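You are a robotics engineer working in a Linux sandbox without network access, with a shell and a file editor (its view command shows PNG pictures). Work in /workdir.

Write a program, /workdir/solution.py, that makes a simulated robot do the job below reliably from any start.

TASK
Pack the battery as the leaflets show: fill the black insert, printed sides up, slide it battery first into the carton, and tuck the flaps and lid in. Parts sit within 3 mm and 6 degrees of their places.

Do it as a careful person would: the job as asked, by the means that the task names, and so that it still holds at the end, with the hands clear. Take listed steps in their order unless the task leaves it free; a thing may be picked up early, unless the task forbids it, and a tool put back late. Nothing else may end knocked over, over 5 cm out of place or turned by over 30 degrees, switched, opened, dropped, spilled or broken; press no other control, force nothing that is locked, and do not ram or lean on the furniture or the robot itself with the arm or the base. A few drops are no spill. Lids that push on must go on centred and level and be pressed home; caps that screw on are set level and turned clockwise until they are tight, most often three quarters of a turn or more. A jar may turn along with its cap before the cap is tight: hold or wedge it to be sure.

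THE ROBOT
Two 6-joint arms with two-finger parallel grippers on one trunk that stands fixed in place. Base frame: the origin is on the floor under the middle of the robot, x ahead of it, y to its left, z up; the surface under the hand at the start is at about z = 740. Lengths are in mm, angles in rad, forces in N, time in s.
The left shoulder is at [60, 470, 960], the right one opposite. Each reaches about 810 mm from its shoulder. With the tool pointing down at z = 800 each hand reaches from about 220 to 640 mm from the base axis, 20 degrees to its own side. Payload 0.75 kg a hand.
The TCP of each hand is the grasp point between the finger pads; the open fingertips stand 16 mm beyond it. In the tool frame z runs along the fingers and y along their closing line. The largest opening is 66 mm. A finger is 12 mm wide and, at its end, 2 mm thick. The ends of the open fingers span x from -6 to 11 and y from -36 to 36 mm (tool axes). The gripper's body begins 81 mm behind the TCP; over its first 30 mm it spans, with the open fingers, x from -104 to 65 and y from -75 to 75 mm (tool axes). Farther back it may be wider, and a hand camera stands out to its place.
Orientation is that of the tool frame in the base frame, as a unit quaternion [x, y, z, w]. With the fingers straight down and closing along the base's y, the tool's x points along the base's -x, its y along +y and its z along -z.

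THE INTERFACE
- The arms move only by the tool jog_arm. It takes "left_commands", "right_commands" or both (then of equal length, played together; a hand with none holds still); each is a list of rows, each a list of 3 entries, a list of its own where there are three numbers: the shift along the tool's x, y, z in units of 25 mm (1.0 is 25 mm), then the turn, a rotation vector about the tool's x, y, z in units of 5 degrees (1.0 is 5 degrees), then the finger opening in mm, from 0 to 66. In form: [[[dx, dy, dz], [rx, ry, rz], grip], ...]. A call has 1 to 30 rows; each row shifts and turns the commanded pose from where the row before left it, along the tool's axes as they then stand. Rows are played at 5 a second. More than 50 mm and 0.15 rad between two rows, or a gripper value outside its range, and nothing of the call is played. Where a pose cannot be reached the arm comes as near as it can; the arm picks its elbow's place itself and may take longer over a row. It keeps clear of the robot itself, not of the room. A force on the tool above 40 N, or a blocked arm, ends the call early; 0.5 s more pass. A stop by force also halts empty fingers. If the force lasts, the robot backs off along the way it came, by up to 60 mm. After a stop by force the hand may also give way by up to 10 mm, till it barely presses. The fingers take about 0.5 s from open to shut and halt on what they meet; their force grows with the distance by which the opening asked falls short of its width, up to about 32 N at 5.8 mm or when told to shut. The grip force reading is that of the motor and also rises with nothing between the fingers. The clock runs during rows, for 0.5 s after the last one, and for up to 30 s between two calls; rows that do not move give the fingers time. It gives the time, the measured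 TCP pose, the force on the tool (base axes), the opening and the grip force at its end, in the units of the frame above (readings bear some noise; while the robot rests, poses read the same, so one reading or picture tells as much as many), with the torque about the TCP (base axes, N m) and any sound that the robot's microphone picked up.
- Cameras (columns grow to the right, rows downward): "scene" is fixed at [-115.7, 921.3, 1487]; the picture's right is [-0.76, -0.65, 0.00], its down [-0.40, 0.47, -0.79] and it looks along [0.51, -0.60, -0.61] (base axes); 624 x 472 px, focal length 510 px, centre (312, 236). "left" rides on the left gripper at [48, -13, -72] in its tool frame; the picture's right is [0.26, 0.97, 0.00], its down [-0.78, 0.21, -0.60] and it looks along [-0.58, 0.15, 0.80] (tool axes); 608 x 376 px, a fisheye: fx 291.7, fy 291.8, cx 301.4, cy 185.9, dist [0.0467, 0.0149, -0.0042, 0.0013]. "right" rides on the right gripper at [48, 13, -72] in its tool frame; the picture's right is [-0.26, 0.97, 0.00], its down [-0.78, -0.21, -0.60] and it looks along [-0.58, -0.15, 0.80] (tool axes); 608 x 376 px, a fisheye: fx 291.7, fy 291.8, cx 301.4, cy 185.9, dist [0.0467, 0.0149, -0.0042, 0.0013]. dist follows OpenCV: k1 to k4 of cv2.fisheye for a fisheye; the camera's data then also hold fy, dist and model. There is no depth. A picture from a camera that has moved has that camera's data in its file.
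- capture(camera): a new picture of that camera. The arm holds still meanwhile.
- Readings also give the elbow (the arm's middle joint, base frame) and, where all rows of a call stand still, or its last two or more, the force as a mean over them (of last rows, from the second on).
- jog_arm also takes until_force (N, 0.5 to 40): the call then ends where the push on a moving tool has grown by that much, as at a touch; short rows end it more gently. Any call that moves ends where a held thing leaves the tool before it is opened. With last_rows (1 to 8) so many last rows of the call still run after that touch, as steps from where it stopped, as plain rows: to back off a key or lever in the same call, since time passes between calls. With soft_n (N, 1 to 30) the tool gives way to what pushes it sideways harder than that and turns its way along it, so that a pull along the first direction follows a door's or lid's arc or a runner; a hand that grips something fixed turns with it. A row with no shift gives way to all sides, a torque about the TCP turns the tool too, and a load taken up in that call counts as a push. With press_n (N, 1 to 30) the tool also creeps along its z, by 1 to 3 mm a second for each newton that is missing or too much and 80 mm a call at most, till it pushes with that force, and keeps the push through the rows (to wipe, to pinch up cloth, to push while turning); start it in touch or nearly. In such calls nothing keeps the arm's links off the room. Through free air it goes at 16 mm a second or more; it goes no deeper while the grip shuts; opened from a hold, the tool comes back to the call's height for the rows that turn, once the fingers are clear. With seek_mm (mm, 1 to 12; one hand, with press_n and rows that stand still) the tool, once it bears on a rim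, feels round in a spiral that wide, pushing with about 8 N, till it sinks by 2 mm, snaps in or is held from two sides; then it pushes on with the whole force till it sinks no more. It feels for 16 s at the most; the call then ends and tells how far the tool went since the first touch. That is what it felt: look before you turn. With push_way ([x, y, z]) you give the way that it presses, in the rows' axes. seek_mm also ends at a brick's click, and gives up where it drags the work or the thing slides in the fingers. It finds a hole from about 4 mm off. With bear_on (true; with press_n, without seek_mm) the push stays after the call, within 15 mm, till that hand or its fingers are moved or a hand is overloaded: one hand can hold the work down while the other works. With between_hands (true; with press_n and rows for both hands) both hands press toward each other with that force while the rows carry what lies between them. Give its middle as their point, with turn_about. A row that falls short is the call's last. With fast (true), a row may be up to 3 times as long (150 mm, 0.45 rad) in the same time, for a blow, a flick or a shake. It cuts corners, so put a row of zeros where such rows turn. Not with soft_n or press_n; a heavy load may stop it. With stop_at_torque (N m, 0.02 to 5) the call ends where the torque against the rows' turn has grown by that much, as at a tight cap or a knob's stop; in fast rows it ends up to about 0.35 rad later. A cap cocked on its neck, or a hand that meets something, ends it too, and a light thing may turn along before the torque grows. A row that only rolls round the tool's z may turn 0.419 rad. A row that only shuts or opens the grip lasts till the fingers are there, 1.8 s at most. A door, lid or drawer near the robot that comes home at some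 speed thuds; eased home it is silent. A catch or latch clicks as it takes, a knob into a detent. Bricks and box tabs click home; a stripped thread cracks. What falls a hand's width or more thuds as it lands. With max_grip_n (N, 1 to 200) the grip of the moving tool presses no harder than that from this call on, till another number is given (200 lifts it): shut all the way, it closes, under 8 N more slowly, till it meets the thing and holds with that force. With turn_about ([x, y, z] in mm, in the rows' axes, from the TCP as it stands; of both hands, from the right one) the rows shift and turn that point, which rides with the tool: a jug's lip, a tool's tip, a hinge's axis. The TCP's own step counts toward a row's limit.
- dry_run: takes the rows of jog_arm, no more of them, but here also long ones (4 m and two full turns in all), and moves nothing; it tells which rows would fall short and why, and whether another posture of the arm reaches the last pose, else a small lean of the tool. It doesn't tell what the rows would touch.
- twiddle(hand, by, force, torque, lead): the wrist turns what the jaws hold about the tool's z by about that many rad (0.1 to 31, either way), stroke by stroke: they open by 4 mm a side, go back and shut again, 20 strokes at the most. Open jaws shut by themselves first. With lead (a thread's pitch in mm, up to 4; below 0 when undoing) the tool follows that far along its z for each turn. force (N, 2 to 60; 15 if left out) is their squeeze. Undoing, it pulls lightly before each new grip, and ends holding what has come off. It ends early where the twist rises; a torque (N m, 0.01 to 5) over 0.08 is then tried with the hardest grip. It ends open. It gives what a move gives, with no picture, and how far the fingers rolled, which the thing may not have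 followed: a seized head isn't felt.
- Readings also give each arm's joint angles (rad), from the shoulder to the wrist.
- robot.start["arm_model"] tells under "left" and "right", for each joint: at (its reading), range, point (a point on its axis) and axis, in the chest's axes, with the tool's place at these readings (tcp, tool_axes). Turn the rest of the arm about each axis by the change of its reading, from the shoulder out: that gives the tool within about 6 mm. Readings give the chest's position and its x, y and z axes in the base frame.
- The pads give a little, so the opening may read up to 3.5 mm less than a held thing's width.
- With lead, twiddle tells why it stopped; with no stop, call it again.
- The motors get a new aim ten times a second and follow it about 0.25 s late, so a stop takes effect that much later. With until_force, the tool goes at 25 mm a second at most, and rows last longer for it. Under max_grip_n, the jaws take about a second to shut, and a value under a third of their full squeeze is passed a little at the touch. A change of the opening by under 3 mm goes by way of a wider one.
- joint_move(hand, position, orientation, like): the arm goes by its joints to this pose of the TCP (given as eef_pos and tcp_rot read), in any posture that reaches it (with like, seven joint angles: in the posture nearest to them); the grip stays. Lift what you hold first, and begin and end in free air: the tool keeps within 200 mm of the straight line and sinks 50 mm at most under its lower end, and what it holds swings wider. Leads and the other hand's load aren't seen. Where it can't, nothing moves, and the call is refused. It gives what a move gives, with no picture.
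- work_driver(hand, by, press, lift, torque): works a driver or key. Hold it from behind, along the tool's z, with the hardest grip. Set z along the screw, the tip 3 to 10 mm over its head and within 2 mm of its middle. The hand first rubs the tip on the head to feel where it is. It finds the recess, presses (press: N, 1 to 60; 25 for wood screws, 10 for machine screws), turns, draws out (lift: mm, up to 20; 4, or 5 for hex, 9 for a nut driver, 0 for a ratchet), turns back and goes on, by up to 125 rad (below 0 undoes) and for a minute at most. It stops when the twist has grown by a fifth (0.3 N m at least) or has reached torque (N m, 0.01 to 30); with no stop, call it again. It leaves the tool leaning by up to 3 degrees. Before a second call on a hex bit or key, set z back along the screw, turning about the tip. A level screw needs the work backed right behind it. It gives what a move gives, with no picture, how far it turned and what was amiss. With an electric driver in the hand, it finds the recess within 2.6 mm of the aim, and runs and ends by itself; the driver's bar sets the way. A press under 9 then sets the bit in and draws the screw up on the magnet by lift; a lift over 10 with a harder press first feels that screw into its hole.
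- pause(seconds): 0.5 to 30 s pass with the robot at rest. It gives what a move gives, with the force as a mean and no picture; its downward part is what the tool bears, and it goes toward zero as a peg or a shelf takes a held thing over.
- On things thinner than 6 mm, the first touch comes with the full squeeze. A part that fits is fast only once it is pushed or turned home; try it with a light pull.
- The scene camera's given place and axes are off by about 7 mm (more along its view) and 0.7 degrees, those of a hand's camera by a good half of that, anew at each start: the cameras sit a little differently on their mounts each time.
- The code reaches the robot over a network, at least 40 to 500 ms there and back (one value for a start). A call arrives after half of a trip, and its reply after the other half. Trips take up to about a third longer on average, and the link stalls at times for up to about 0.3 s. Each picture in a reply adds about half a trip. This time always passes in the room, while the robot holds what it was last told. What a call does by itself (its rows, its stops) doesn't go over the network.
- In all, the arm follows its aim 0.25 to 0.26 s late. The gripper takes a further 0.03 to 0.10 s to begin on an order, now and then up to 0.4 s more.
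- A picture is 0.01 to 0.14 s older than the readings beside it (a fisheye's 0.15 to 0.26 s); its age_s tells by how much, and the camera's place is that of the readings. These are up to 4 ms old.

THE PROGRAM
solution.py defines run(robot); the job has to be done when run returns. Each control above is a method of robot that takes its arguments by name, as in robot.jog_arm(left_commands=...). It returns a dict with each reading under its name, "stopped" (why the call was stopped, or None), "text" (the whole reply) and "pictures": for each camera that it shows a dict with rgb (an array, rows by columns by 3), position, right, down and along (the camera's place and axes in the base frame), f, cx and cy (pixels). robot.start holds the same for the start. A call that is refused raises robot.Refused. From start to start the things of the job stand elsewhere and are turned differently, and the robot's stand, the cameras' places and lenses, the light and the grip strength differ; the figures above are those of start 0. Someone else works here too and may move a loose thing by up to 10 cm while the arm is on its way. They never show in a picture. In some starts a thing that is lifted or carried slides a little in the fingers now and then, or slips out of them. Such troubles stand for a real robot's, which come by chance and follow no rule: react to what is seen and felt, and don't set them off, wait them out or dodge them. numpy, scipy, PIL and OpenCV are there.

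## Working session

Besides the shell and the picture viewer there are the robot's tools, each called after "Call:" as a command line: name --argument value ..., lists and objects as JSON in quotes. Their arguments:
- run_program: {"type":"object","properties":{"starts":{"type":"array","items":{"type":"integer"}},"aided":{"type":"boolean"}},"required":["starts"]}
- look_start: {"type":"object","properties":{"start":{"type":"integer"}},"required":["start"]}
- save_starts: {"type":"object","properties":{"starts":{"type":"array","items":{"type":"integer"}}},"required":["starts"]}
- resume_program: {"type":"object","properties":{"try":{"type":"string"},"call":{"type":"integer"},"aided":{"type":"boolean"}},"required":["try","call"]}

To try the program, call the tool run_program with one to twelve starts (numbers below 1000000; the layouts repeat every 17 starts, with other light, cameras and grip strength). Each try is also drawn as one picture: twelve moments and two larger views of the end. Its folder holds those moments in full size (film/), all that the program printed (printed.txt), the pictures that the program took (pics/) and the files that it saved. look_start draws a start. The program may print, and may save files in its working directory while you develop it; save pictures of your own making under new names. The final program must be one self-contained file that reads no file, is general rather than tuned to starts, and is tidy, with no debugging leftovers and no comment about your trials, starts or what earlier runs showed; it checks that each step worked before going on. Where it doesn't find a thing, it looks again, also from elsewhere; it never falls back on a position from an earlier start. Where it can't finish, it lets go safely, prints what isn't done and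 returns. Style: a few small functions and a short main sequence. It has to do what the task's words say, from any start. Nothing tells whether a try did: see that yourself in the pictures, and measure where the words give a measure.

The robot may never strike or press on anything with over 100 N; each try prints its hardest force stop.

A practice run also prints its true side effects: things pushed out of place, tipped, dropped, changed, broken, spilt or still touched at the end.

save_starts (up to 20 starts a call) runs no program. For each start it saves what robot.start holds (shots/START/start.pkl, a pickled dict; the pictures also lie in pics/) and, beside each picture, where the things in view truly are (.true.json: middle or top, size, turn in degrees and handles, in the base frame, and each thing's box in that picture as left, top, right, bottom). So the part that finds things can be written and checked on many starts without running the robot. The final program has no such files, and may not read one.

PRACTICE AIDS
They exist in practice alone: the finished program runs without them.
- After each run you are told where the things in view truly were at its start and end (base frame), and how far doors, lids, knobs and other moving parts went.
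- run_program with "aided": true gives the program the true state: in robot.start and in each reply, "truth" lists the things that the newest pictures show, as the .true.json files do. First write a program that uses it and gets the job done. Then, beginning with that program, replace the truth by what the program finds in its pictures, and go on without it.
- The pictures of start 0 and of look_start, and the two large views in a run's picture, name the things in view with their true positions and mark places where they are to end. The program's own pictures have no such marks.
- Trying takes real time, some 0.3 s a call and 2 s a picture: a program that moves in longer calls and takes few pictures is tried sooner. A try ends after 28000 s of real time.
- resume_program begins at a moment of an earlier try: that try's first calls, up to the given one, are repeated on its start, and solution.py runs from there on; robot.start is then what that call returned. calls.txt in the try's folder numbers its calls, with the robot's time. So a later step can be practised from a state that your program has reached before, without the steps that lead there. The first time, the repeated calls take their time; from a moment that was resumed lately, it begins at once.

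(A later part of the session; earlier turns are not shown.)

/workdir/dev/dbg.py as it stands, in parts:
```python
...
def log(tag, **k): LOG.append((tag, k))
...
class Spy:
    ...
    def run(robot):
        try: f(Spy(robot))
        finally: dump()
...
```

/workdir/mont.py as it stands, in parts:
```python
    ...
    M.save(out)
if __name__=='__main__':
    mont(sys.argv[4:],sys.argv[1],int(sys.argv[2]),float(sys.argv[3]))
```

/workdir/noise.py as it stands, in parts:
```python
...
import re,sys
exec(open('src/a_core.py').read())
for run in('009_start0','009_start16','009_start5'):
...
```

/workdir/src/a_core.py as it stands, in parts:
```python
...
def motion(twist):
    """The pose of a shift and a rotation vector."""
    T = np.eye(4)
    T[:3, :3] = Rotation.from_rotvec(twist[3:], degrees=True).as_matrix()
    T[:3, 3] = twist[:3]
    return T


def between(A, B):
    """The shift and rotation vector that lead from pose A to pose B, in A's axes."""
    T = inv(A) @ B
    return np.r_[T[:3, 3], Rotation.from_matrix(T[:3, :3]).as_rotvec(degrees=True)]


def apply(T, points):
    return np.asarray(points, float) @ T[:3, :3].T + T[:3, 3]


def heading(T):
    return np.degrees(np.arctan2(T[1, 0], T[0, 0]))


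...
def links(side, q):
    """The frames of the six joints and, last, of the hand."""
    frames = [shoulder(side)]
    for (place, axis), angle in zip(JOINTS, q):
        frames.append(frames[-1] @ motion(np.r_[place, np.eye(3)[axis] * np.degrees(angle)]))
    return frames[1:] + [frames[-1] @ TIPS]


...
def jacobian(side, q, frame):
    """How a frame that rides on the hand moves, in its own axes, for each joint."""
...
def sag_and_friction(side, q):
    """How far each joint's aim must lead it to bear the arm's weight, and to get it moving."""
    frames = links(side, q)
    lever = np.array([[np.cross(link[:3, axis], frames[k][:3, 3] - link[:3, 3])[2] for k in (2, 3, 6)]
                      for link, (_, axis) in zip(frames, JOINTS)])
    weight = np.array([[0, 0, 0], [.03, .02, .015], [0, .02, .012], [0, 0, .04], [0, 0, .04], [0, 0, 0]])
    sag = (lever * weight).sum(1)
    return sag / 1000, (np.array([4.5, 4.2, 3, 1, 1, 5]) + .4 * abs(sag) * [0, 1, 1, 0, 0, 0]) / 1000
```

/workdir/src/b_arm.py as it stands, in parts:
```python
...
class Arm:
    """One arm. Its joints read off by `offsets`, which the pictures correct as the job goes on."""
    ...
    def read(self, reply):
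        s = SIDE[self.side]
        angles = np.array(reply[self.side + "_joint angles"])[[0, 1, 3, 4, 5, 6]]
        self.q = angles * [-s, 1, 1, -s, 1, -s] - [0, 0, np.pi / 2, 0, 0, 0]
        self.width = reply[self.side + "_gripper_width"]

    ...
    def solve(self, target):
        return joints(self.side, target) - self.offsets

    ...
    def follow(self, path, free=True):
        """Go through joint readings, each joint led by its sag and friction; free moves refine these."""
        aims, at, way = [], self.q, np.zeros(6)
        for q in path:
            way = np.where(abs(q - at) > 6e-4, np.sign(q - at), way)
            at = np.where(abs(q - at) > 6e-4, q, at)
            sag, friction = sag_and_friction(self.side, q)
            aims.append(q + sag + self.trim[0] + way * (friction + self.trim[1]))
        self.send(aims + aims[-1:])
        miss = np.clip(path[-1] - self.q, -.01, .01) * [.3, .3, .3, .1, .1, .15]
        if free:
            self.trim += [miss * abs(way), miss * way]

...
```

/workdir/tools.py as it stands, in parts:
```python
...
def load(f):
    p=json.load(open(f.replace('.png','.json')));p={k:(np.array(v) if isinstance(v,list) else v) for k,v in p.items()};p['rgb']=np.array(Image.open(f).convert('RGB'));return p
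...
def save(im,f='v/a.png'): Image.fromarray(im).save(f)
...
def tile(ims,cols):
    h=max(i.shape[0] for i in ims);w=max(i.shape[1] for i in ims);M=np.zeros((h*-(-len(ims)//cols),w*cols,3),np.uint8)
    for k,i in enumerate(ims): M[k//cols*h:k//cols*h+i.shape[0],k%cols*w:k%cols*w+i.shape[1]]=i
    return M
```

View /workdir/v/a.png

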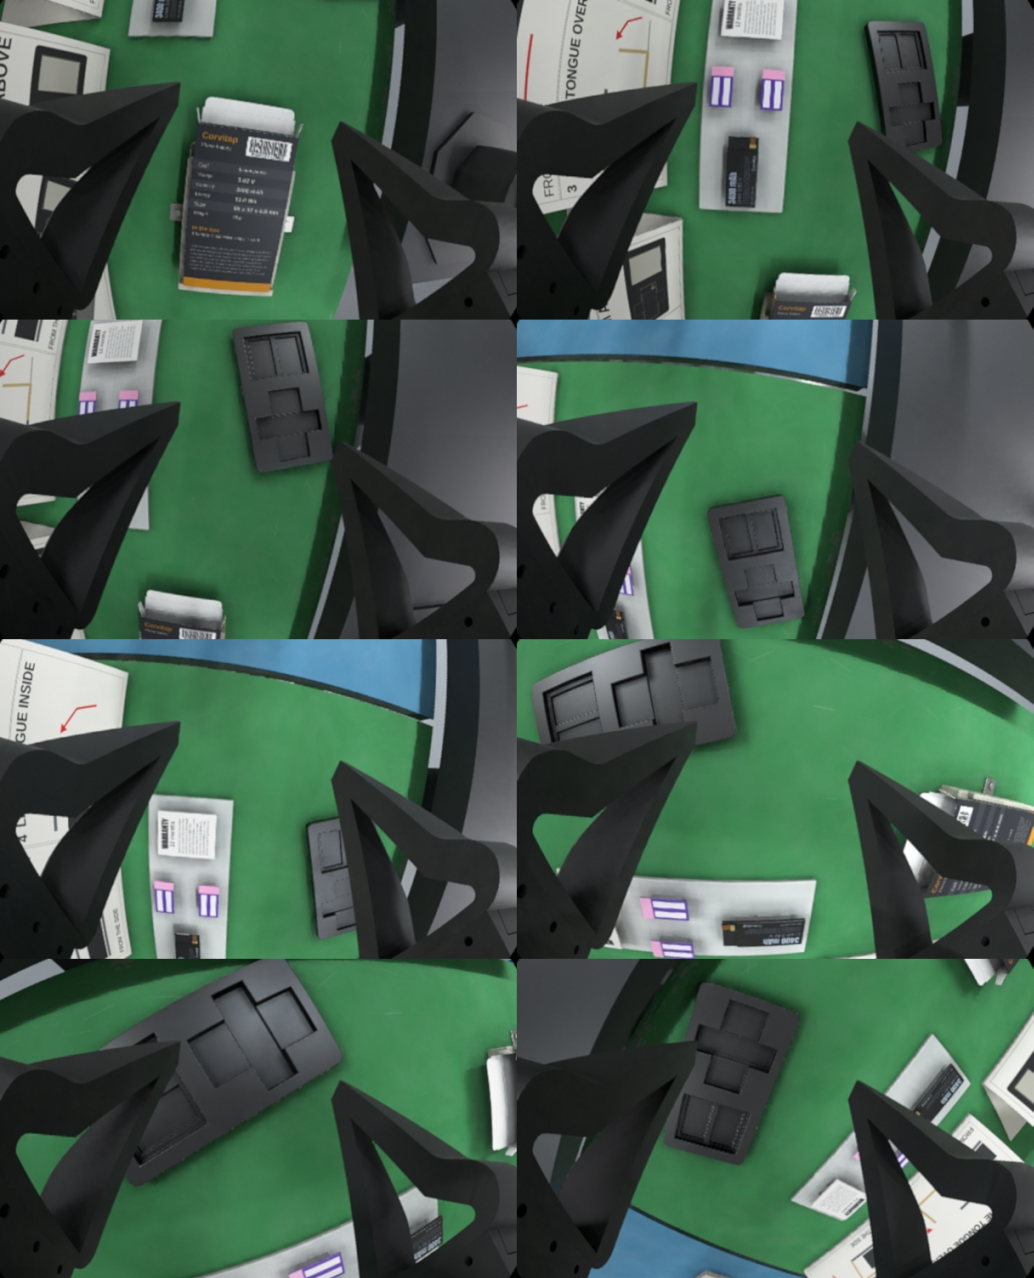

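```bash
cd /workdir; python3 - <<'E'
s=open('src/a_core.py').read()
s=s.replace("[[0, 0, 0], [.03, .02, .015], [0, .02, .012], [0, 0, .04], [0, 0, .04], [0, 0, 0]]","[[0, 0, 0], [.014, .027, .011], [0, .008, .0245], [0, 0, .022], [0, 0, .022], [0, 0, 0]]")
s=s.replace("(np.array([4.5, 4.2, 3, 1, 1, 5]) + .4 * abs(sag) * [0, 1, 1, 0, 0, 0]) / 1000","np.array([4.5, 1.6 + .53 * abs(sag[1]), 5.8, .5, .5, 3.5]) / 1000")
open('src/a_core.py','w').write(s)
s=open('src/b_arm.py').read()
s=s.replace('''        miss = np.clip(path[-1] - self.q, -.01, .01) * [.3, .3, .3, .1, .1, .15]
        if free:
            self.trim += [miss * abs(way), miss * way]''','''        miss = np.clip(path[-1] - self.q, -.01, .01) * free
        self.trim += [.2 * miss * abs(way), .04 * miss * way]''')
open('src/b_arm.py','w').write(s)
E
cat > src/c_shapes.py <<'E'
# ---------------------------------------------------------------- what the things look like

GREENER, BRIGHTER = np.array([-.5, 1, -.5]) / 45, np.ones(3) / 150
MAT, PLATE, WHITE, BLACK = (60, 135, 75), (185, 188, 188), (225, 225, 225), (35, 35, 38)


def edge(a, b, contrast, facing=(0, 0, 1), gap=3):
    """Points along an edge. To its right, the colour grows along `contrast`; it shows toward `facing`."""
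    a, b = np.array(a, float), np.array(b, float)
    count = max(2, int(norm(b - a) / gap))
    return np.array([np.r_[a + share * (b - a), (b - a) / norm(b - a), contrast, facing]
                     for share in (np.arange(count) + .5) / count])


def frame(box, z, contrast, side=0, lean=1, corner=1, gap=3):
    """The four edges of a level rectangle; they show from outside (side 1), inside (-1) or above (0)."""
    x0, x1, y0, y1 = box
    corners = np.array([[x0, y0, z], [x1, y0, z], [x1, y1, z], [x0, y1, z]], float)
    edges = []
    for a, b in zip(corners, np.roll(corners, -1, 0)):
        along = (b - a) / norm(b - a)
        facing = side * np.cross(along, [0, 0, 1]) + [0, 0, lean]
        edges.append(edge(a + corner * along, b - corner * along, contrast, facing, gap))
    return np.vstack(edges)


def outline(box, height, contrast, corner=1, gap=3):
    """A block's silhouette: its far upper and its near lower edges."""
    return np.vstack([frame(box, height, contrast, -1, 0, corner, gap), frame(box, 0, contrast, 1, 0, corner, gap)])


def within(points, box):
    return (points[:, 0] > box[0]) & (points[:, 0] < box[1]) & (points[:, 1] > box[2]) & (points[:, 1] < box[3])


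class Shape:
    """A kind of thing: its size, its edges, and a rough drawing of its top to search for."""

    def __init__(self, name, size, edges, drawing):
        self.name, self.size, self.edges, self.drawing = name, np.array(size), np.vstack(edges), drawing
        self.corners = np.array(list(itertools.product((-.5, .5), (-.5, .5), (0, 1)))) * size


BOOKLET_POCKET, BATTERY_POCKET, SLOT = (20.8, 79.2, -37.4, 37.4), (-84.1, 3.7, -19.7, 19.7), (-53.2, -27.1, -40.4, 40.4)
RIMS = np.vstack([frame(box, 14, 3 * BRIGHTER, -1, -.2) for box in (BOOKLET_POCKET, BATTERY_POCKET, SLOT)])
INSERT = Shape("insert", (187, 100, 14),
               [outline((-93.5, 93.5, -50, 50), 14, GREENER, 8),
                RIMS[~within(RIMS, BATTERY_POCKET) & ~within(RIMS, SLOT)]],
               [((-106, 106, -62, 62), MAT), ((-93.5, 93.5, -50, 50), (60, 60, 62))])
REST = Shape("parts rest", (290, 110, 3), [outline((-145, 145, -55, 55), 3, GREENER, 3, 6)],
             [((-160, 160, -70, 70), MAT), ((-145, 145, -55, 55), PLATE)])
BARS = [(-22, 10.5, -10, -2.4), (-22, 10.5, 2.4, 10)]
STRIP = Shape("strip pack", (48, 26, 2),
              [outline((-24, 24, -13, 13), 2, GREENER, gap=2), edge((12, -12, 2), (12, 12, 2), BRIGHTER / 2, gap=2)]
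              + [frame(bar, 2, -BRIGHTER / 2, gap=2) for bar in BARS],
              [((-24, 24, -13, 13), (90, 50, 160)), ((12, 24, -13, 13), (225, 165, 205))] + [(bar, WHITE) for bar in BARS])
BOOKLET = Shape("booklet", (56, 72, 3), [frame((-28, 28, -36, 36), 3, -2 * BRIGHTER, gap=2)],
                [((-28, 28, -36, 36), WHITE), ((-18, 18, 22, 31), (100, 100, 100)), ((-23, 20, -28, 10), (190, 190, 190))])
BATTERY = Shape("battery", (86, 37, 4.6), [outline((-43, 43, -18.5, 18.5), 4.6, BRIGHTER, gap=2)],
                [((-49, 49, -24, 24), PLATE), ((-43, 43, -18.5, 18.5), BLACK), ((-39, 1, 8, 17), (110, 130, 150)),
                 ((30, 43, -13, -5), (150, 110, 60))])
CARTON = Shape("carton", (109, 198, 20), [outline((-54.5, 54.5, -99, 99), 20, GREENER)],
               [((-70, 70, -115, 140), MAT), ((-54.5, 54.5, -99, 99), (65, 68, 75)), ((-52, 52, 102, 128), WHITE),
                ((-54.5, 54.5, -99, -87), (200, 130, 45)), ((2, 48, 68, 88), (170, 170, 170))])


def finger_edges(width):
    """The edges of the fingers that stand out against the table, in the hand's frame."""
    edges = []
    for side in (1, -1):
        tip, heel, back, knuckle, root = (np.array(
            [[-4.8, 0, -.5], [4.8, 0, .3], [-4.8, 1.54, -.75], [-14.2, 21.6, 46], [24.8, 5.45, 56]])
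            + [0, width / 2, 0]) * [1, side, 1]
        for a, b, first, last in ((tip, heel, .1, .9), (back, knuckle, .6, .03), (heel, root, .03, .8)):
            edges.append(edge(a + first * (b - a), a + last * (b - a), side * np.array([0, .02, 0]), gap=1.6))
    return np.vstack(edges)


def finger_hulls(width):
    points = np.array([[-5, 0, -1], [5, 0, 0], [-5, 1.6, -1], [-14.2, 21.6, 46], [24.8, 5.4, 56], [-14, 5, 46],
                       [-16, 45, 41], [-21, 45, 56], [-21, 5, 56], [28, 6, 86], [3, 45, 86]]) + [0, width / 2, 0]
    return [part * [1, side, 1] for side in (1, -1) for part in (points[:6], points[3:])]


E
cat > src/d_vision.py <<'E'
# ---------------------------------------------------------------- seeing

class View:
    """A picture of a hand's camera, with the parts that the fingers hide."""

    def __init__(self, arm, picture):
        self.arm, self.lens = arm, picture
        self.rgb = cv2.GaussianBlur(picture["rgb"].astype(np.float32), (0, 0), .7)
        self.clear = np.zeros(self.rgb.shape[:2], np.uint8)
        self.clear[4:-4, 4:-4] = 1

    @property
    def pose(self):
        return self.arm.pose @ self.arm.camera

    def pixels(self, T, points):
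        """Where points show that are given in a frame T, which is given in the camera's."""
        points, lens = apply(T, points), self.lens
        out = np.hypot(points[..., 0], points[..., 1]) + 1e-9
        angle = np.arctan2(out, points[..., 2])
        bent = angle * np.polyval([*lens["dist"][::-1], 1], angle**2)
        return points[..., :2] * (bent / out)[..., None] * [lens["f"], lens["fy"]] + [lens["cx"], lens["cy"]]

    def hide(self, T, corners):
        points = np.array([a + share * (b - a) for a in corners for b in corners for share in (0, .25, .5)])
        hull = cv2.convexHull(self.pixels(T, points).astype(np.int32))
        cv2.fillConvexPoly(self.clear, hull, 0)
        cv2.polylines(self.clear, [hull], True, 0, 7)

    def sample(self, image, pixels):
        pixels = pixels.astype(np.float32)
        return cv2.remap(image, pixels[..., 0], pixels[..., 1], cv2.INTER_LINEAR)

    def feel_edges(self, T, edges, radius):
        """Search across each edge point: gives its pixel, its normal, the way to the edge, and whether it shows."""
        points, along, contrast, facing = np.split(edges, 4, axis=1)
        at = self.pixels(T, points)
        normal = (self.pixels(T, points + .1 * along) - at)[:, ::-1] * [-1, 1]
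        normal /= norm(normal, axis=1, keepdims=True)
        steps = np.arange(-radius - 1, radius + 1.1, .5)
        line = at[:, None] + steps[:, None] * normal[:, None]
        level, clear = (self.sample(self.rgb, line) * contrast[:, None]).sum(2), self.sample(self.clear, line)
        slope = (level[:, 2:] - level[:, :-2]) * clear[:, 1:-1]
        best = 1 + (np.minimum(slope, .3 + .1 * slope) * (1 - .4 * (steps[1:-1] / radius)**2))[:, 1:-1].argmax(1)
        before, peak, after = (slope[np.arange(len(at)), best + k] for k in (-1, 0, 1))
        way = steps[best + 1] + np.clip(.25 * (before - after) / (before - 2 * peak + after - 1e-9), -.5, .5)
        shows = (((inv(T)[:3, 3] - points) * facing).sum(1) > 0) & (clear[:, len(steps) // 2] > 0)
        return at, normal, np.where(peak > .06, way, 99), shows

    def align(self, T, edges, doubt, radius):
        """Fit a pose to the edges: gives the motion to it, how well that is known, and the edges met and shown."""
        twist = np.zeros(6)
        for radius in [*np.geomspace(radius, 2, 6).round(), 2]:
            at, normal, way, shows = self.feel_edges(T @ motion(twist), edges, radius)
            slopes = np.array([((self.pixels(T @ motion(twist + step), edges[:, :3]) - at) * normal).sum(1) * 100
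                               for step in np.eye(6) / 100]).T
            step = np.zeros(6)
            for spread in np.geomspace(radius / 2, max(radius / 6, .6), 6):
                weight = shows / (1 + ((way - slopes @ step) / spread)**2)**2 / max(1, spread)**2
                known = slopes.T @ (slopes * weight[:, None])
                step = np.linalg.solve(known + inv(doubt), slopes.T @ (weight * way) - inv(doubt) @ twist)
            twist += step
        return twist, known, (shows & (abs(way - slopes @ step) < 1)).sum(), shows.sum()

    def from_above(self, level, reach, scale):
        """The picture as it lies on the plane of a pose, and where it is clear."""
        steps = np.arange(-reach, reach + 1, scale)
        grid = np.dstack([*np.meshgrid(steps, steps), np.zeros((len(steps), len(steps)))])
        pixels = self.pixels(inv(self.pose) @ level, grid)
        return self.sample(self.rgb, pixels), self.sample(self.clear, pixels) > 0

    def candidates(self, shape, around, reach, count=4):
        """The poses within reach of a place at which the picture looks most like the shape's drawing."""
        scale = max(shape.size) / 40
        half = int(max(np.hypot(box[1], box[3]) for box, _ in shape.drawing) / scale) + 2
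        span = (half + int(reach / scale)) * scale
        level = pose(*around[:3, 3] + [0, 0, shape.size[2]])
        image, clear = self.from_above(level, span, scale)
        steps = np.arange(-half, half + 1) * scale
        grid = np.dstack([*np.meshgrid(steps, steps), np.zeros((len(steps), len(steps)))]).reshape(-1, 3)
        yaws = np.arange(0, 360, 5)
        scores = np.array([likeness(image, clear, shape, apply(pose(yaw=-yaw), grid)) for yaw in yaws])
        found = []
        for _ in range(count):
            turn, row, column = np.unravel_index(scores.argmax(), scores.shape)
            if scores[turn, row, column] > .5:
                found.append(level @ pose((column + half) * scale - span, (row + half) * scale - span,
                                          -shape.size[2], yaw=yaws[turn]))
            scores[abs((yaws - yaws[turn] + 180) % 360 - 180) < 60, max(row - 8, 0):row + 9, max(column - 8, 0):column + 9] = 0
        return found


def likeness(image, clear, shape, grid):
    """The correlation of a shape's drawing with an image at each place, over the image's clear parts."""
    drawing = np.zeros((len(grid), 4), np.float32)
    for box, colour in shape.drawing:
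        drawing[within(grid, box)] = *colour, 1
    drawing = drawing.reshape(int(len(grid)**.5), -1, 4)
    paint, inside, clear = drawing[..., :3], drawing[..., 3], clear.astype(np.float32)

    def total(a, b):
        return cv2.matchTemplate(a, b, cv2.TM_CCORR).astype(float)

    image = (image - 100) * clear[..., None]
    paint = (paint - 100) * inside[..., None]
    count = 3 * total(clear, inside) + 1
    seen, drawn = total(image.sum(2), inside), total(clear, paint.sum(2))
    spread = ((total((image**2).sum(2), inside) - seen**2 / count).clip(0) + 50 * count) * (
        (total(clear, (paint**2).sum(2)) - drawn**2 / count).clip(0) + 50 * count)
    return (total(image, paint) - seen * drawn / count) / np.sqrt(spread) * np.sqrt(count.clip(0) / (3 * inside.sum()))


class Thing:
    """A thing of the job. While a hand carries it, `pose` is its pose in that hand."""

    def __init__(self, shape, place):
        self.shape, self.pose = shape, place

    def correct(self, change):
        self.pose = self.pose @ motion(change)


class Belief:
    """A Kalman filter over the arms' joint offsets and the poses of the things that lie still."""
    LOOSE = np.diag([8, 8, .3, .2, .2, 5]) ** 2

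    def __init__(self, arms):
        self.members, self.doubt = [], np.zeros((0, 0))
        for arm in arms:
            self.forget(arm, np.eye(6) * .035**2)

    def rows(self, member):
        return np.eye(len(self.doubt))[6 * self.members.index(member):][:6]

    def forget(self, member, doubt=LOOSE):
        if member not in self.members:
            self.members.append(member)
            self.doubt = np.pad(self.doubt, (0, 6))
        rows = self.rows(member)
        others = np.eye(len(self.doubt)) - rows.T @ rows
        self.doubt = others @ self.doubt @ others + rows.T @ doubt @ rows

    def age(self, arm):
        """The offsets hold less well the farther the arm has gone since its last picture."""
        rows = self.rows(arm)
        self.doubt += rows.T @ rows * (.0007**2 + .0001**2 * arm.travel)
        arm.travel = 0

    def link(self, arm, thing):
        """How the thing's pose, as the arm's camera sees it, hangs on the filter's state."""
        return self.rows(thing) - jacobian(arm.side, arm.q + arm.offsets, thing.pose) @ self.rows(arm)

    def fit(self, view, shape, place, radius):
        slopes = jacobian(view.arm.side, view.arm.q + view.arm.offsets, place) @ self.rows(view.arm)
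        T = inv(view.pose) @ place
        return view.align(T, shape.edges, slopes @ self.doubt @ slopes.T + self.LOOSE, 2 + radius * 290 / norm(T[:3, 3]))

    def take_in(self, view, thing, twist, known):
        """Correct the arm and the things by a fit; a thing far from where it was expected has moved."""
        for moved in (False, True):
            link = self.link(view.arm, thing)
            noise = inv(known + 1e-4 * np.eye(6)) + np.diag([.1, .1, .15, .08, .08, .05])**2
            weight = inv(link @ self.doubt @ link.T + noise)
            if moved or twist @ weight @ twist < 25:
                break
            self.forget(thing)
        gain = self.doubt @ link.T @ weight
        self.doubt = self.doubt - gain @ link @ self.doubt
        for member, change in zip(self.members, (gain @ twist).reshape(-1, 6)):
            member.correct(change)


E
cat > off.py <<'E'
# offline helpers
from tools import pickle,save,tile,zoom,plot
import glob
for f in('a_core','b_arm','c_shapes','d_vision'): exec(open('src/%s.py'%f).read())
np.set_printoptions(precision=2,suppress=True,linewidth=200)
class Rb: start=pickle.load(open('/workdir/shots/0/start.pkl','rb'))
def pics(run): return [r for t,r in pickle.load(open('runs/%s/log.pkl'%run,'rb')) if t=='pic']
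def mount(arm,view):
    T=inv(arm.camera);tw,known,met,shown=view.align(T,finger_edges(arm.width),arm.camera_doubt,min(24,2+8*arm.camera_doubt[0,0]**.5))
    if met>.5*shown: arm.camera=inv(T@motion(tw));arm.camera_doubt=inv(inv(arm.camera_doubt)+known)
    return tw,met,shown
def mkview(arm,r,cal=False):
    if hasattr(arm,'last'): arm.travel+=norm(between(links(arm.side,arm.last)[-1],links(arm.side,r['q'])[-1])*[1,1,1,3,3,3])
    arm.last=arm.q=r['q'];arm.width=r['width'];v=View(arm,r['picture'])
    if cal: v.cal=mount(arm,v)
    for h in finger_hulls(arm.width): v.hide(inv(arm.camera),h)
    return v
NAMES={'insert':'pocket insert','parts rest':'parts rest','strip pack':'adhesive strip pack','booklet':'warranty booklet','battery':'replacement battery','carton':'open battery carton'}
def truths(P):
    T={}
    for r in P:
        for t in r['truth'] or []:
            if 'yaw' in t and not any(norm(u[:2,3]-t['centre'][:2])<3 for u in T.get(t['name'],[])): T.setdefault(t['name'],[]).append(pose(*t['centre'][:2],740 if t['name']=='parts rest' else t['foot_top_z'][0],yaw=t['yaw']))
    return T
def draw(view,T,edges,im=None,s=2):
    if im is None: im=cv2.resize(view.lens['rgb'],None,fx=s,fy=s,interpolation=cv2.INTER_CUBIC)
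    at,n,way,shows=view.feel_edges(T,edges,2)
    for a,w in zip(at[shows],way[shows]): cv2.circle(im,tuple(((a+.5)*s*8-4).astype(int)),10,(0,255,255) if abs(w)<1 else (255,0,0),-1,cv2.LINE_AA,3)
    return im
E
cat > t1.py <<'E'
from off import *
import time
for run in('009_start0','009_start16','009_start5'):
    P=pics(run);TR=truths(P);arm=Arm(Rb,'left');B=Belief([arm]);things={}
    for k,r in enumerate(P[:10]):
        v=mkview(arm,r,k<5);B.age(arm);out=''
        if k<5: out+=' cal %s %d/%d'%(v.cal[0][:3],*v.cal[1:])
        for sh in(INSERT,REST):
            if sh.name not in things:
                t0=time.time();C=v.candidates(sh,pose(*v.pose[:2,3],740),260);F=[B.fit(v,sh,c,14) for c in C]
                out+='\n     %s %.1fs '%(sh.name,time.time()-t0)+' '.join('(%d %d %d: %d/%d)'%(*c[:2,3],heading(c),*f[2:]) for c,f in zip(C,F))
                if not F: continue
                i=np.argmax([f[2] for f in F])
                if F[i][2]<.6*F[i][3] or F[i][2]<80: continue
                th=things[sh.name]=Thing(sh,C[i]);B.forget(th,np.diag([30,30,.3,.2,.2,10])**2);B.take_in(v,th,*F[i][:2])
            else:
                th=things[sh.name];f=B.fit(v,sh,th.pose,8);out+=' %s %d/%d %s'%(sh.name,*f[2:],f[0])
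                if f[2]>40 and f[2]>.5*f[3]: B.take_in(v,th,*f[:2])
        if run.endswith('t0') or k==9: print(k,out)
    print(np.degrees(arm.offsets),[between(TR[NAMES[n]][0],t.pose) for n,t in things.items()])
E
python3 t1.py
```

```text
0  cal [-0.59  1.8   0.68] 91/100
     insert 0.4s 
     parts rest 0.2s 
1  cal [0.01 0.01 0.03] 79/100
     insert 0.4s 
     parts rest 0.2s (421 200 100: 128/128) (421 200 -80: 128/128) (436 113 100: 67/93) (436 113 -80: 68/93)
2  cal [ 0.01 -0.   -0.01] 65/100
     insert 0.4s  parts rest 96/96 [ 4.54  0.4   0.46 -0.04 -0.1  -0.26]
3  cal [-0.    0.    0.01] 69/100
     insert 0.4s (287 116 100: 245/245) (287 116 -80: 179/245) parts rest 36/36 [-0.3  -3.03  0.05 -0.02 -0.   -0.  ]
4  cal [0.01 0.   0.02] 98/100 insert 111/117 [ 0.1  -1.58 -0.05  0.04 -0.01  0.35] parts rest 86/86 [-1.14 -1.43  1.63 -0.3   0.12  0.04]
5  insert 200/200 [-0.39  2.95 -1.5  -0.03 -0.38 -0.12] parts rest 70/79 [-0.56 -3.05  1.39 -0.48 -0.02 -0.11]
6  insert 200/200 [-0.19  0.23 -1.29  0.14 -0.24 -0.02] parts rest 49/56 [ 0.93  0.31  0.21 -0.05  0.    0.07]
7  insert 209/209 [ 0.11 -1.13  1.04 -0.1  -0.01  0.15] parts rest 22/32 [ 0.04 -0.37  0.15 -0.05  0.02  0.01]
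8  insert 198/198 [-0.46 -0.09 -0.45  0.1  -0.19  0.04] parts rest 42/55 [-2.47 -0.72  0.49 -0.22  0.04 -0.04]
9  insert 190/211 [ 1.43 -1.23 -1.89  0.11 -0.17 -0.01] parts rest 52/81 [-2.51 -0.6   0.08 -0.02 -0.03  0.13]
[ 0.99 -0.08 -0.18 -0.37 -0.69  3.43] [array([  -5.99,    9.59,    0.54,    0.34,   -0.01, -179.46]), array([ 4.13, -9.81, -0.59,  0.26,  0.02,  1.22])]
9  insert 179/203 [ 0.26 -0.06 -0.09  0.03  0.24 -0.  ] parts rest 55/70 [-1.02 -1.19  0.29 -0.13 -0.04  0.06]
[-0.71 -0.08  0.26  2.67  0.09  2.37] [array([  -3.38,   -0.29,    0.34,    0.07,    0.46, -179.6 ]), array([-3.28, -0.19, -0.43, -0.05,  0.1 ,  0.29])]
9  insert 170/197 [-0.74  1.3  -1.12 -0.21  0.07  0.26] parts rest 63/82 [ 2.21 -0.3   0.4   0.18  0.05  0.3 ]
[-1.74 -0.07 -0.17 -4.31 -0.97  0.12] [array([ 20.94, -10.99,  -0.8 ,  -0.07,  -0.09,  -2.26]), array([ 25.26, -13.6 ,   0.48,   0.  ,  -0.2 ,  -2.59])]
```

```bash
cd /workdir; cat > t2.py <<'E'
from off import *
def rect(v,T,sh,z,m=12,s=.25):
    xs=np.arange(-sh.size[0]/2-m,sh.size[0]/2+m+.01,s);ys=np.arange(sh.size[1]/2+m,-sh.size[1]/2-m-.01,-s)
    g=np.dstack([*np.meshgrid(xs,ys),np.full((len(ys),len(xs)),z)]);px=v.pixels(T,g).astype(np.float32)
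    return cv2.remap(v.lens['rgb'],px[...,0],px[...,1],cv2.INTER_CUBIC),v.sample(v.clear,px)
FITS=[]
for run in('009_start0','009_start16','009_start5'):
    P=pics(run);TR=truths(P);arm=Arm(Rb,'left');B=Belief([arm]);things=[]
    for k,r in enumerate(P[:5]): mkview(arm,r,True)
    for sh in(INSERT,STRIP,BOOKLET,BATTERY,CARTON):
        for T in TR[NAMES[sh.name]]: things.append(Thing(sh,T));B.forget(things[-1],np.diag([.5,.5,.3,.2,.2,.4])**2)
    for rep in(0,1):
      for k,r in list(enumerate(P))[5*(1-rep):]:
        v=mkview(arm,r);B.age(arm)
        for th in things[:1 if(rep==0 and k<10) else 9]:
            f=B.fit(v,th.shape,th.pose,12 if(rep==0 and k<7) else 4)
            if f[2]>40 and f[2]>.5*f[3]:
                if th.shape is not CARTON: B.take_in(v,th,*f[:2]);T=inv(v.pose)@th.pose
                else: T=inv(v.pose)@th.pose@motion(f[0])
                if rep: FITS.append((run,k,th.shape.name,v,T,f))
    print(np.degrees(arm.offsets))
    for th in things: print('  ',th.shape.name,between(min(TR[NAMES[th.shape.name]],key=lambda T:norm(T-th.pose)),th.pose))
out=[]
for sh,s in((STRIP,.125),(BOOKLET,.2),(BATTERY,.125),(CARTON,.25)):
    U=[f for f in FITS if f[2]==sh.name and norm(f[4][:3,3])<(230 if sh is CARTON else 165)];acc=0;n=0
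    for f in U:
        im,c=rect(f[3],f[4],sh,sh.size[2],6,s);acc=acc+im*c[...,None].astype(float);n=n+c.astype(float)
    im=(acc/(n[...,None]+1e-6)).astype(np.uint8);print(sh.name,len(U),np.round([f[5][2]/f[5][3] for f in U],2))
    if sh is BATTERY: im=(255*(im/255.)**.6).astype(np.uint8)
    for x in range(-100,101,10):
        X=int((x+sh.size[0]/2+6)/s);cv2.line(im,(X,0),(X,10),(255,0,0));cv2.putText(im,str(x),(X-10,22),0,.4,(255,0,0))
        Y=int((-x+sh.size[1]/2+6)/s);cv2.line(im,(0,Y),(10,Y),(255,0,0));cv2.putText(im,str(x),(11,Y+4),0,.4,(255,0,0))
    out.append(im)
M=np.zeros((850,1330,3),np.uint8)
for im,(y,x) in zip(out,((0,0),(0,490),(430,0),(0,840))): M[y:y+im.shape[0],x:x+im.shape[1]]=im
save(M)
E
python3 t2.py
```

```text
[-0.19 -0.32  0.53  0.3  -1.38  3.7 ]
   insert [ 0.85 -2.8  -0.56  1.   -0.21 -0.45]
   strip pack [ 0.59  3.38  0.57 -0.54  0.16 -0.64]
   strip pack [ 1.32  4.34  0.61 -0.06 -0.03 -0.8 ]
   booklet [ 1.05  1.05  0.54 -0.08  0.04 -0.66]
   battery [-0.05  5.88 -0.32 -0.75 -0.35 -0.6 ]
   carton [0. 0. 0. 0. 0. 0.]
[-0.99 -0.16  0.28  2.88 -0.33  2.22]
   insert [-0.66 -0.93  0.04  0.45 -0.15 -0.15]
   strip pack [-0.1   0.22  0.17 -0.28 -0.05  0.17]
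   strip pack [-0.47  0.17  0.25 -0.01 -0.17  0.15]
   booklet [-0.33  0.18  0.05  0.47 -0.2   0.22]
   battery [-1.41  1.73 -0.67 -0.58 -0.68  0.42]
   carton [0. 0. 0. 0. 0. 0.]
[ 3.27 -0.24  0.18 -4.3  -1.3   1.44]
   insert [-8.54 11.75  0.15  0.09 -0.06  1.39]
   strip pack [-8.96  2.23 -0.37 -0.01 -0.07  2.17]
   strip pack [0. 0. 0. 0. 0. 0.]
   booklet [-9.57  0.94  0.4  -0.04 -0.06  1.99]
   battery [-1.06 11.86 -0.35 -0.16 -0.19  1.85]
   carton [0. 0. 0. 0. 0. 0.]
strip pack 11 [0.96 1.   0.97 1.   1.   0.94 1.   0.98 1.   1.   1.  ]
booklet 7 [1.   1.   1.   1.   1.   1.   0.64]
battery 7 [0.89 0.86 0.93 0.93 0.81 0.92 0.63]
carton 6 [0.6  0.71 0.66 0.7  0.6  0.69]
```

View /workdir/v/a.png

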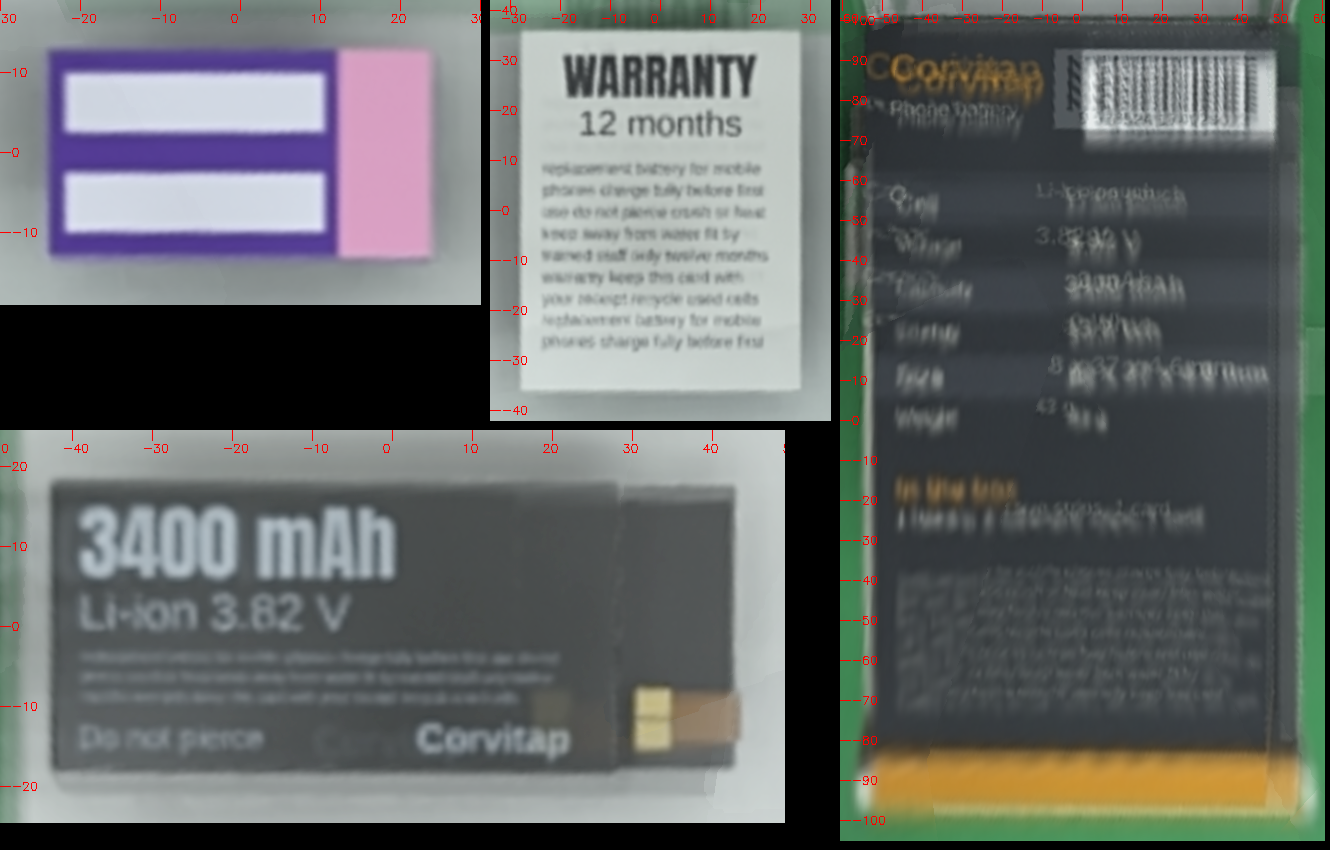

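```bash
cd /workdir; cat > t3.py <<'E'
from off import *
import sys
def bundle(views,build,p0,sig,rounds=(8,6,4,3,2,2,2,2)):
    p=np.array(p0,float);Ts=[T for v,T in views];D=np.diag([8,8,8,3,3,4])**2
    for rad in rounds:
        E=build(p);dE=[(build(p+e*1e-4)[:,:3]-E[:,:3])/1e-4 for e in np.eye(len(p))];H=np.diag(1/np.array(sig,float)**2);g=H@(p0-p);st=[]
        for i,(v,_) in enumerate(views):
            tw,kn,met,sh=v.align(Ts[i],E,D,rad);Ts[i]=T=Ts[i]@motion(tw);at,n,way,shows=v.feel_edges(T,E,rad);st.append(met/max(sh,1))
            J=np.array([((v.pixels(T@motion(e*.01),E[:,:3])-at)*n).sum(1)*100 for e in np.eye(6)]+[((v.pixels(T,E[:,:3]+d*.01)-at)*n).sum(1)*100 for d in dE]).T
            w=shows/(1+(way/max(rad/3,.6))**2)**2*4*(st[-1]>.4);A=J.T@(J*w[:,None]);b=J.T@(w*way);A[:6,:6]+=inv(D);K=A[6:,:6]@inv(A[:6,:6]);H=H+A[6:,6:]-K@A[:6,6:];g=g+b[6:]-K@b[:6]
        p=p+np.linalg.solve(H,g)
    print(p,'\n+-',np.sqrt(np.diag(inv(H))),'\n',np.round(st,2));return p,Ts
def collect(sh,lim,edges=None):
    V=[]
    for run in('009_start0','009_start16','009_start5'):
        P=pics(run);TR=truths(P);arm=Arm(Rb,'left');B=Belief([arm]);ins=Thing(INSERT,TR['pocket insert'][0]);B.forget(ins,np.diag([.5,.5,.1,.05,.05,.3])**2)
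        for k,r in enumerate(P[:5]): mkview(arm,r,True)
        for k,r in list(enumerate(P))[5:10]+list(enumerate(P))[:10]:
            v=mkview(arm,r);arm.travel=0;B.age(arm);f=B.fit(v,INSERT,ins.pose,12)
            if f[2]>80 and f[2]>.7*f[3]: B.take_in(v,ins,*f[:2])
        for r in P:
            v=mkview(arm,r)
            for T in TR[NAMES[sh.name]]:
                C=inv(v.pose)@T
                if norm(C[:3,3])>lim: continue
                tw,kn,met,shown=v.align(C,sh.edges if edges is None else edges,np.diag([10,10,2,.5,.5,3])**2,24)
                if met>45 and met>.4*shown: V.append((v,C@motion(tw)))
    return V
def carton(p):
    G=np.array([0,1,0])/100
    return np.vstack([frame((-54.5,54.5,-99,99),20,G,-1,0)[lambda_(0)] if 0 else np.vstack([edge((54.5,-97,20),(54.5,97,20),G,(-1,0,0)),edge((-54.5,97,20),(-54.5,-97,20),G,(1,0,0)),edge((50,99,20),(-50,99,20),BRIGHTER,(0,-1,0))]),
      frame(p[:4],20,-BRIGHTER,gap=1.5),edge((52,p[4],20),(-52,p[4],20),np.array([-1,0,.5])/150),edge((-52,-99,20),(52,-99,20),np.array([-1,0,1])/150)])
def battery(p):
    return np.vstack([frame((-43,p[0],-18.5,18.5),4.6,BRIGHTER,-1,0,gap=2)[lambda_(0)] if 0 else outline((-43,p[0],-18.5,18.5),4.6,BRIGHTER,gap=2),
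      frame(p[1:5],p[5],np.array([-1,-1,0])/200,gap=1,corner=.5),frame(p[6:10],4.6,-BRIGHTER,gap=1.5),outline((p[0],p[10],-p[11],p[11]),p[12],BRIGHTER,gap=2)])
def rest(p): return outline((-p[1],p[1],-p[2],p[2]),p[0],GREENER,3,6)
def strip(p): return np.vstack([outline((-p[5],p[5],-13,13),2,GREENER,gap=2),edge((p[4],-12,2),(p[4],12,2),BRIGHTER/2,gap=2),frame((p[0],p[1],p[2],p[3]),2,-BRIGHTER/2,gap=2),frame((p[0],p[1],-p[3],-p[2]),2,-BRIGHTER/2,gap=2)])
def booklet(p): return np.vstack([frame((-28,28,-p[4],p[4]),3,-2*BRIGHTER,gap=2),frame(p[:4],3,BRIGHTER,gap=1.5)])
if __name__=='__main__':
    p0=[.8,48.5,72,92.5,-83.5];V=collect(CARTON,300,carton(p0));p,Ts=bundle(V,carton,p0,[3]*5)
    ims=[draw(V[i][0],Ts[i],carton(p))[:600,150:1050] for i in(2,5,len(V)-3,len(V)-1)]
    p0=[28.3,30.4,35,-15.4,-7.6,4.6,-39.2,.3,5.9,15,43,17.5,3];V=collect(BATTERY,220);p,Ts=bundle(V,battery,p0,[.01]+[1]*12,(4,3,2,2,2,2))
    o=np.argsort([norm(T[:3,3]) for T in Ts]);ims+=[draw(V[i][0],Ts[i],battery(p))[:600,150:1050] for i in o[:2]]
    save(cv2.resize(tile(ims,2),None,fx=.7,fy=.7,interpolation=cv2.INTER_AREA))
    bundle(collect(REST,400),rest,[3,145,55],[3,.01,1],(4,3,2,2,2))
    bundle(collect(STRIP,200),strip,[-22,10.5,2.4,10,12,24],[1]*6,(3,2,2,2))
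    bundle(collect(BOOKLET,220),booklet,[-19.3,19.3,22.6,31,36],[1]*5,(3,2,2,2))
E
python3 t3.py
```

```text
[ -0.13  48.37  71.98  92.46 -85.16] 
+- [0.04 0.03 0.03 0.02 0.04] 
 [0.94 1.   1.   0.97 0.98 1.   1.   1.   1.   0.99 0.81 0.93 0.98 0.99 0.98 1.   1.   0.97 0.99 0.9  1.   1.   0.95 0.97 0.98 0.92 1.   0.99 0.97 0.96]Traceback (most recent call last):
  File "/workdir/t3.py", line 42, in <module>
    p0=[28.3,30.4,35,-15.4,-7.6,4.6,-39.2,.3,5.9,15,43,17.5,3];V=collect(BATTERY,220);p,Ts=bundle(V,battery,p0,[.01]+[1]*12,(4,3,2,2,2,2))
                                                                                           ~~~~~~^^^^^^^^^^^^^^^^^^^^^^^^^^^^^^^^^^^^^^^^^
  File "/workdir/t3.py", line 6, in bundle
    E=build(p);dE=[(build(p+e*1e-4)[:,:3]-E[:,:3])/1e-4 for e in np.eye(len(p))];H=np.diag(1/np.array(sig,float)**2);g=H@(p0-p);st=[]
                    ~~~~~~~~~~~~~~~~~~~~~^~~~~~~~
ValueError: operands could not be broadcast together with shapes (366,3) (368,3) 
```

View /workdir/v/a.png

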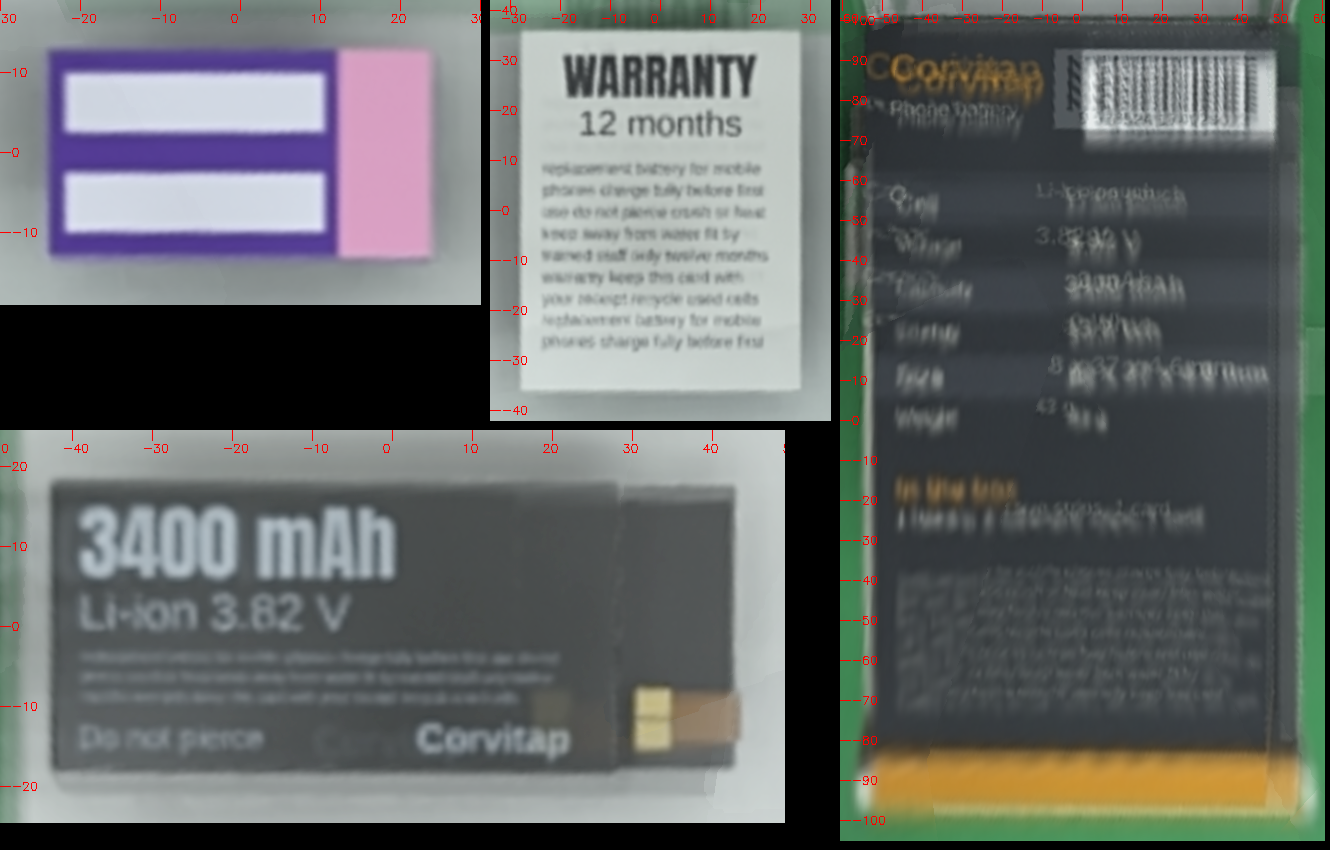

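```bash
cd /workdir; sed -i 's/p=np.array(p0,float);Ts/p=np.array(p0,float)+np.linspace(.011,.037,len(p0));Ts/' t3.py; python3 t3.py
```

```text
[ -0.13  48.37  71.98  92.47 -85.16] 
+- [0.04 0.03 0.03 0.02 0.04] 
 [0.94 1.   1.   0.97 0.98 1.   1.   1.   1.   0.99 0.79 0.92 0.98 0.98 0.98 1.   1.   0.97 1.   0.9  1.   1.   0.95 0.97 0.98 0.93 1.   0.99 0.97 0.95]
[ 28.3   31.05  35.42 -15.2   -7.63   4.08 -39.11   0.33   6.41  14.94  43.65  18.04   3.46] 
+- [0.01 0.05 0.05 0.06 0.05 0.09 0.06 0.06 0.03 0.03 0.06 0.03 0.09] 
 [0.91 0.89 0.88 0.84 0.78 0.84 0.96 1.   0.95 0.8  0.84 0.8  0.95 0.75 0.83 0.81]
[  3.61 145.    55.16] 
+- [0.52 0.01 0.07] 
 [1.   1.   1.   1.   0.9  1.   0.84 1.   0.97 1.   0.92 0.88 0.86 1.   1.   1.   0.92 0.96 0.97 0.9  1.   1.   1.   1.   0.99 0.83 1.   0.93 1.   0.92 0.9  0.88 1.   1.   1.   0.86 0.93 1.   1.
 0.92 0.9  0.78 1.   0.98 0.98 0.9  0.92 1.   1.   1.   1.   0.91 0.86 0.88 0.89 0.9  0.99]
[-22.1   10.91   2.51  10.14  12.71  24.24] 
+- [0.05 0.04 0.01 0.01 0.03 0.04] 
 [0.93 1.   1.   0.94 1.   1.   1.   1.   1.   1.   0.99 1.   1.   1.   1.   1.   1.   1.   0.99 1.   1.   1.   0.99 1.   1.   1.   1.   1.   1.   0.99 1.   1.   1.   1.   1.  ]
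[-18.99  18.55  22.81  31.03  36.09] 
+- [0.06 0.08 0.04 0.04 0.03] 
 [0.98 0.98 0.98 0.98 0.94 0.99 0.97 0.99 0.99 0.98 0.99 1.  ]
```

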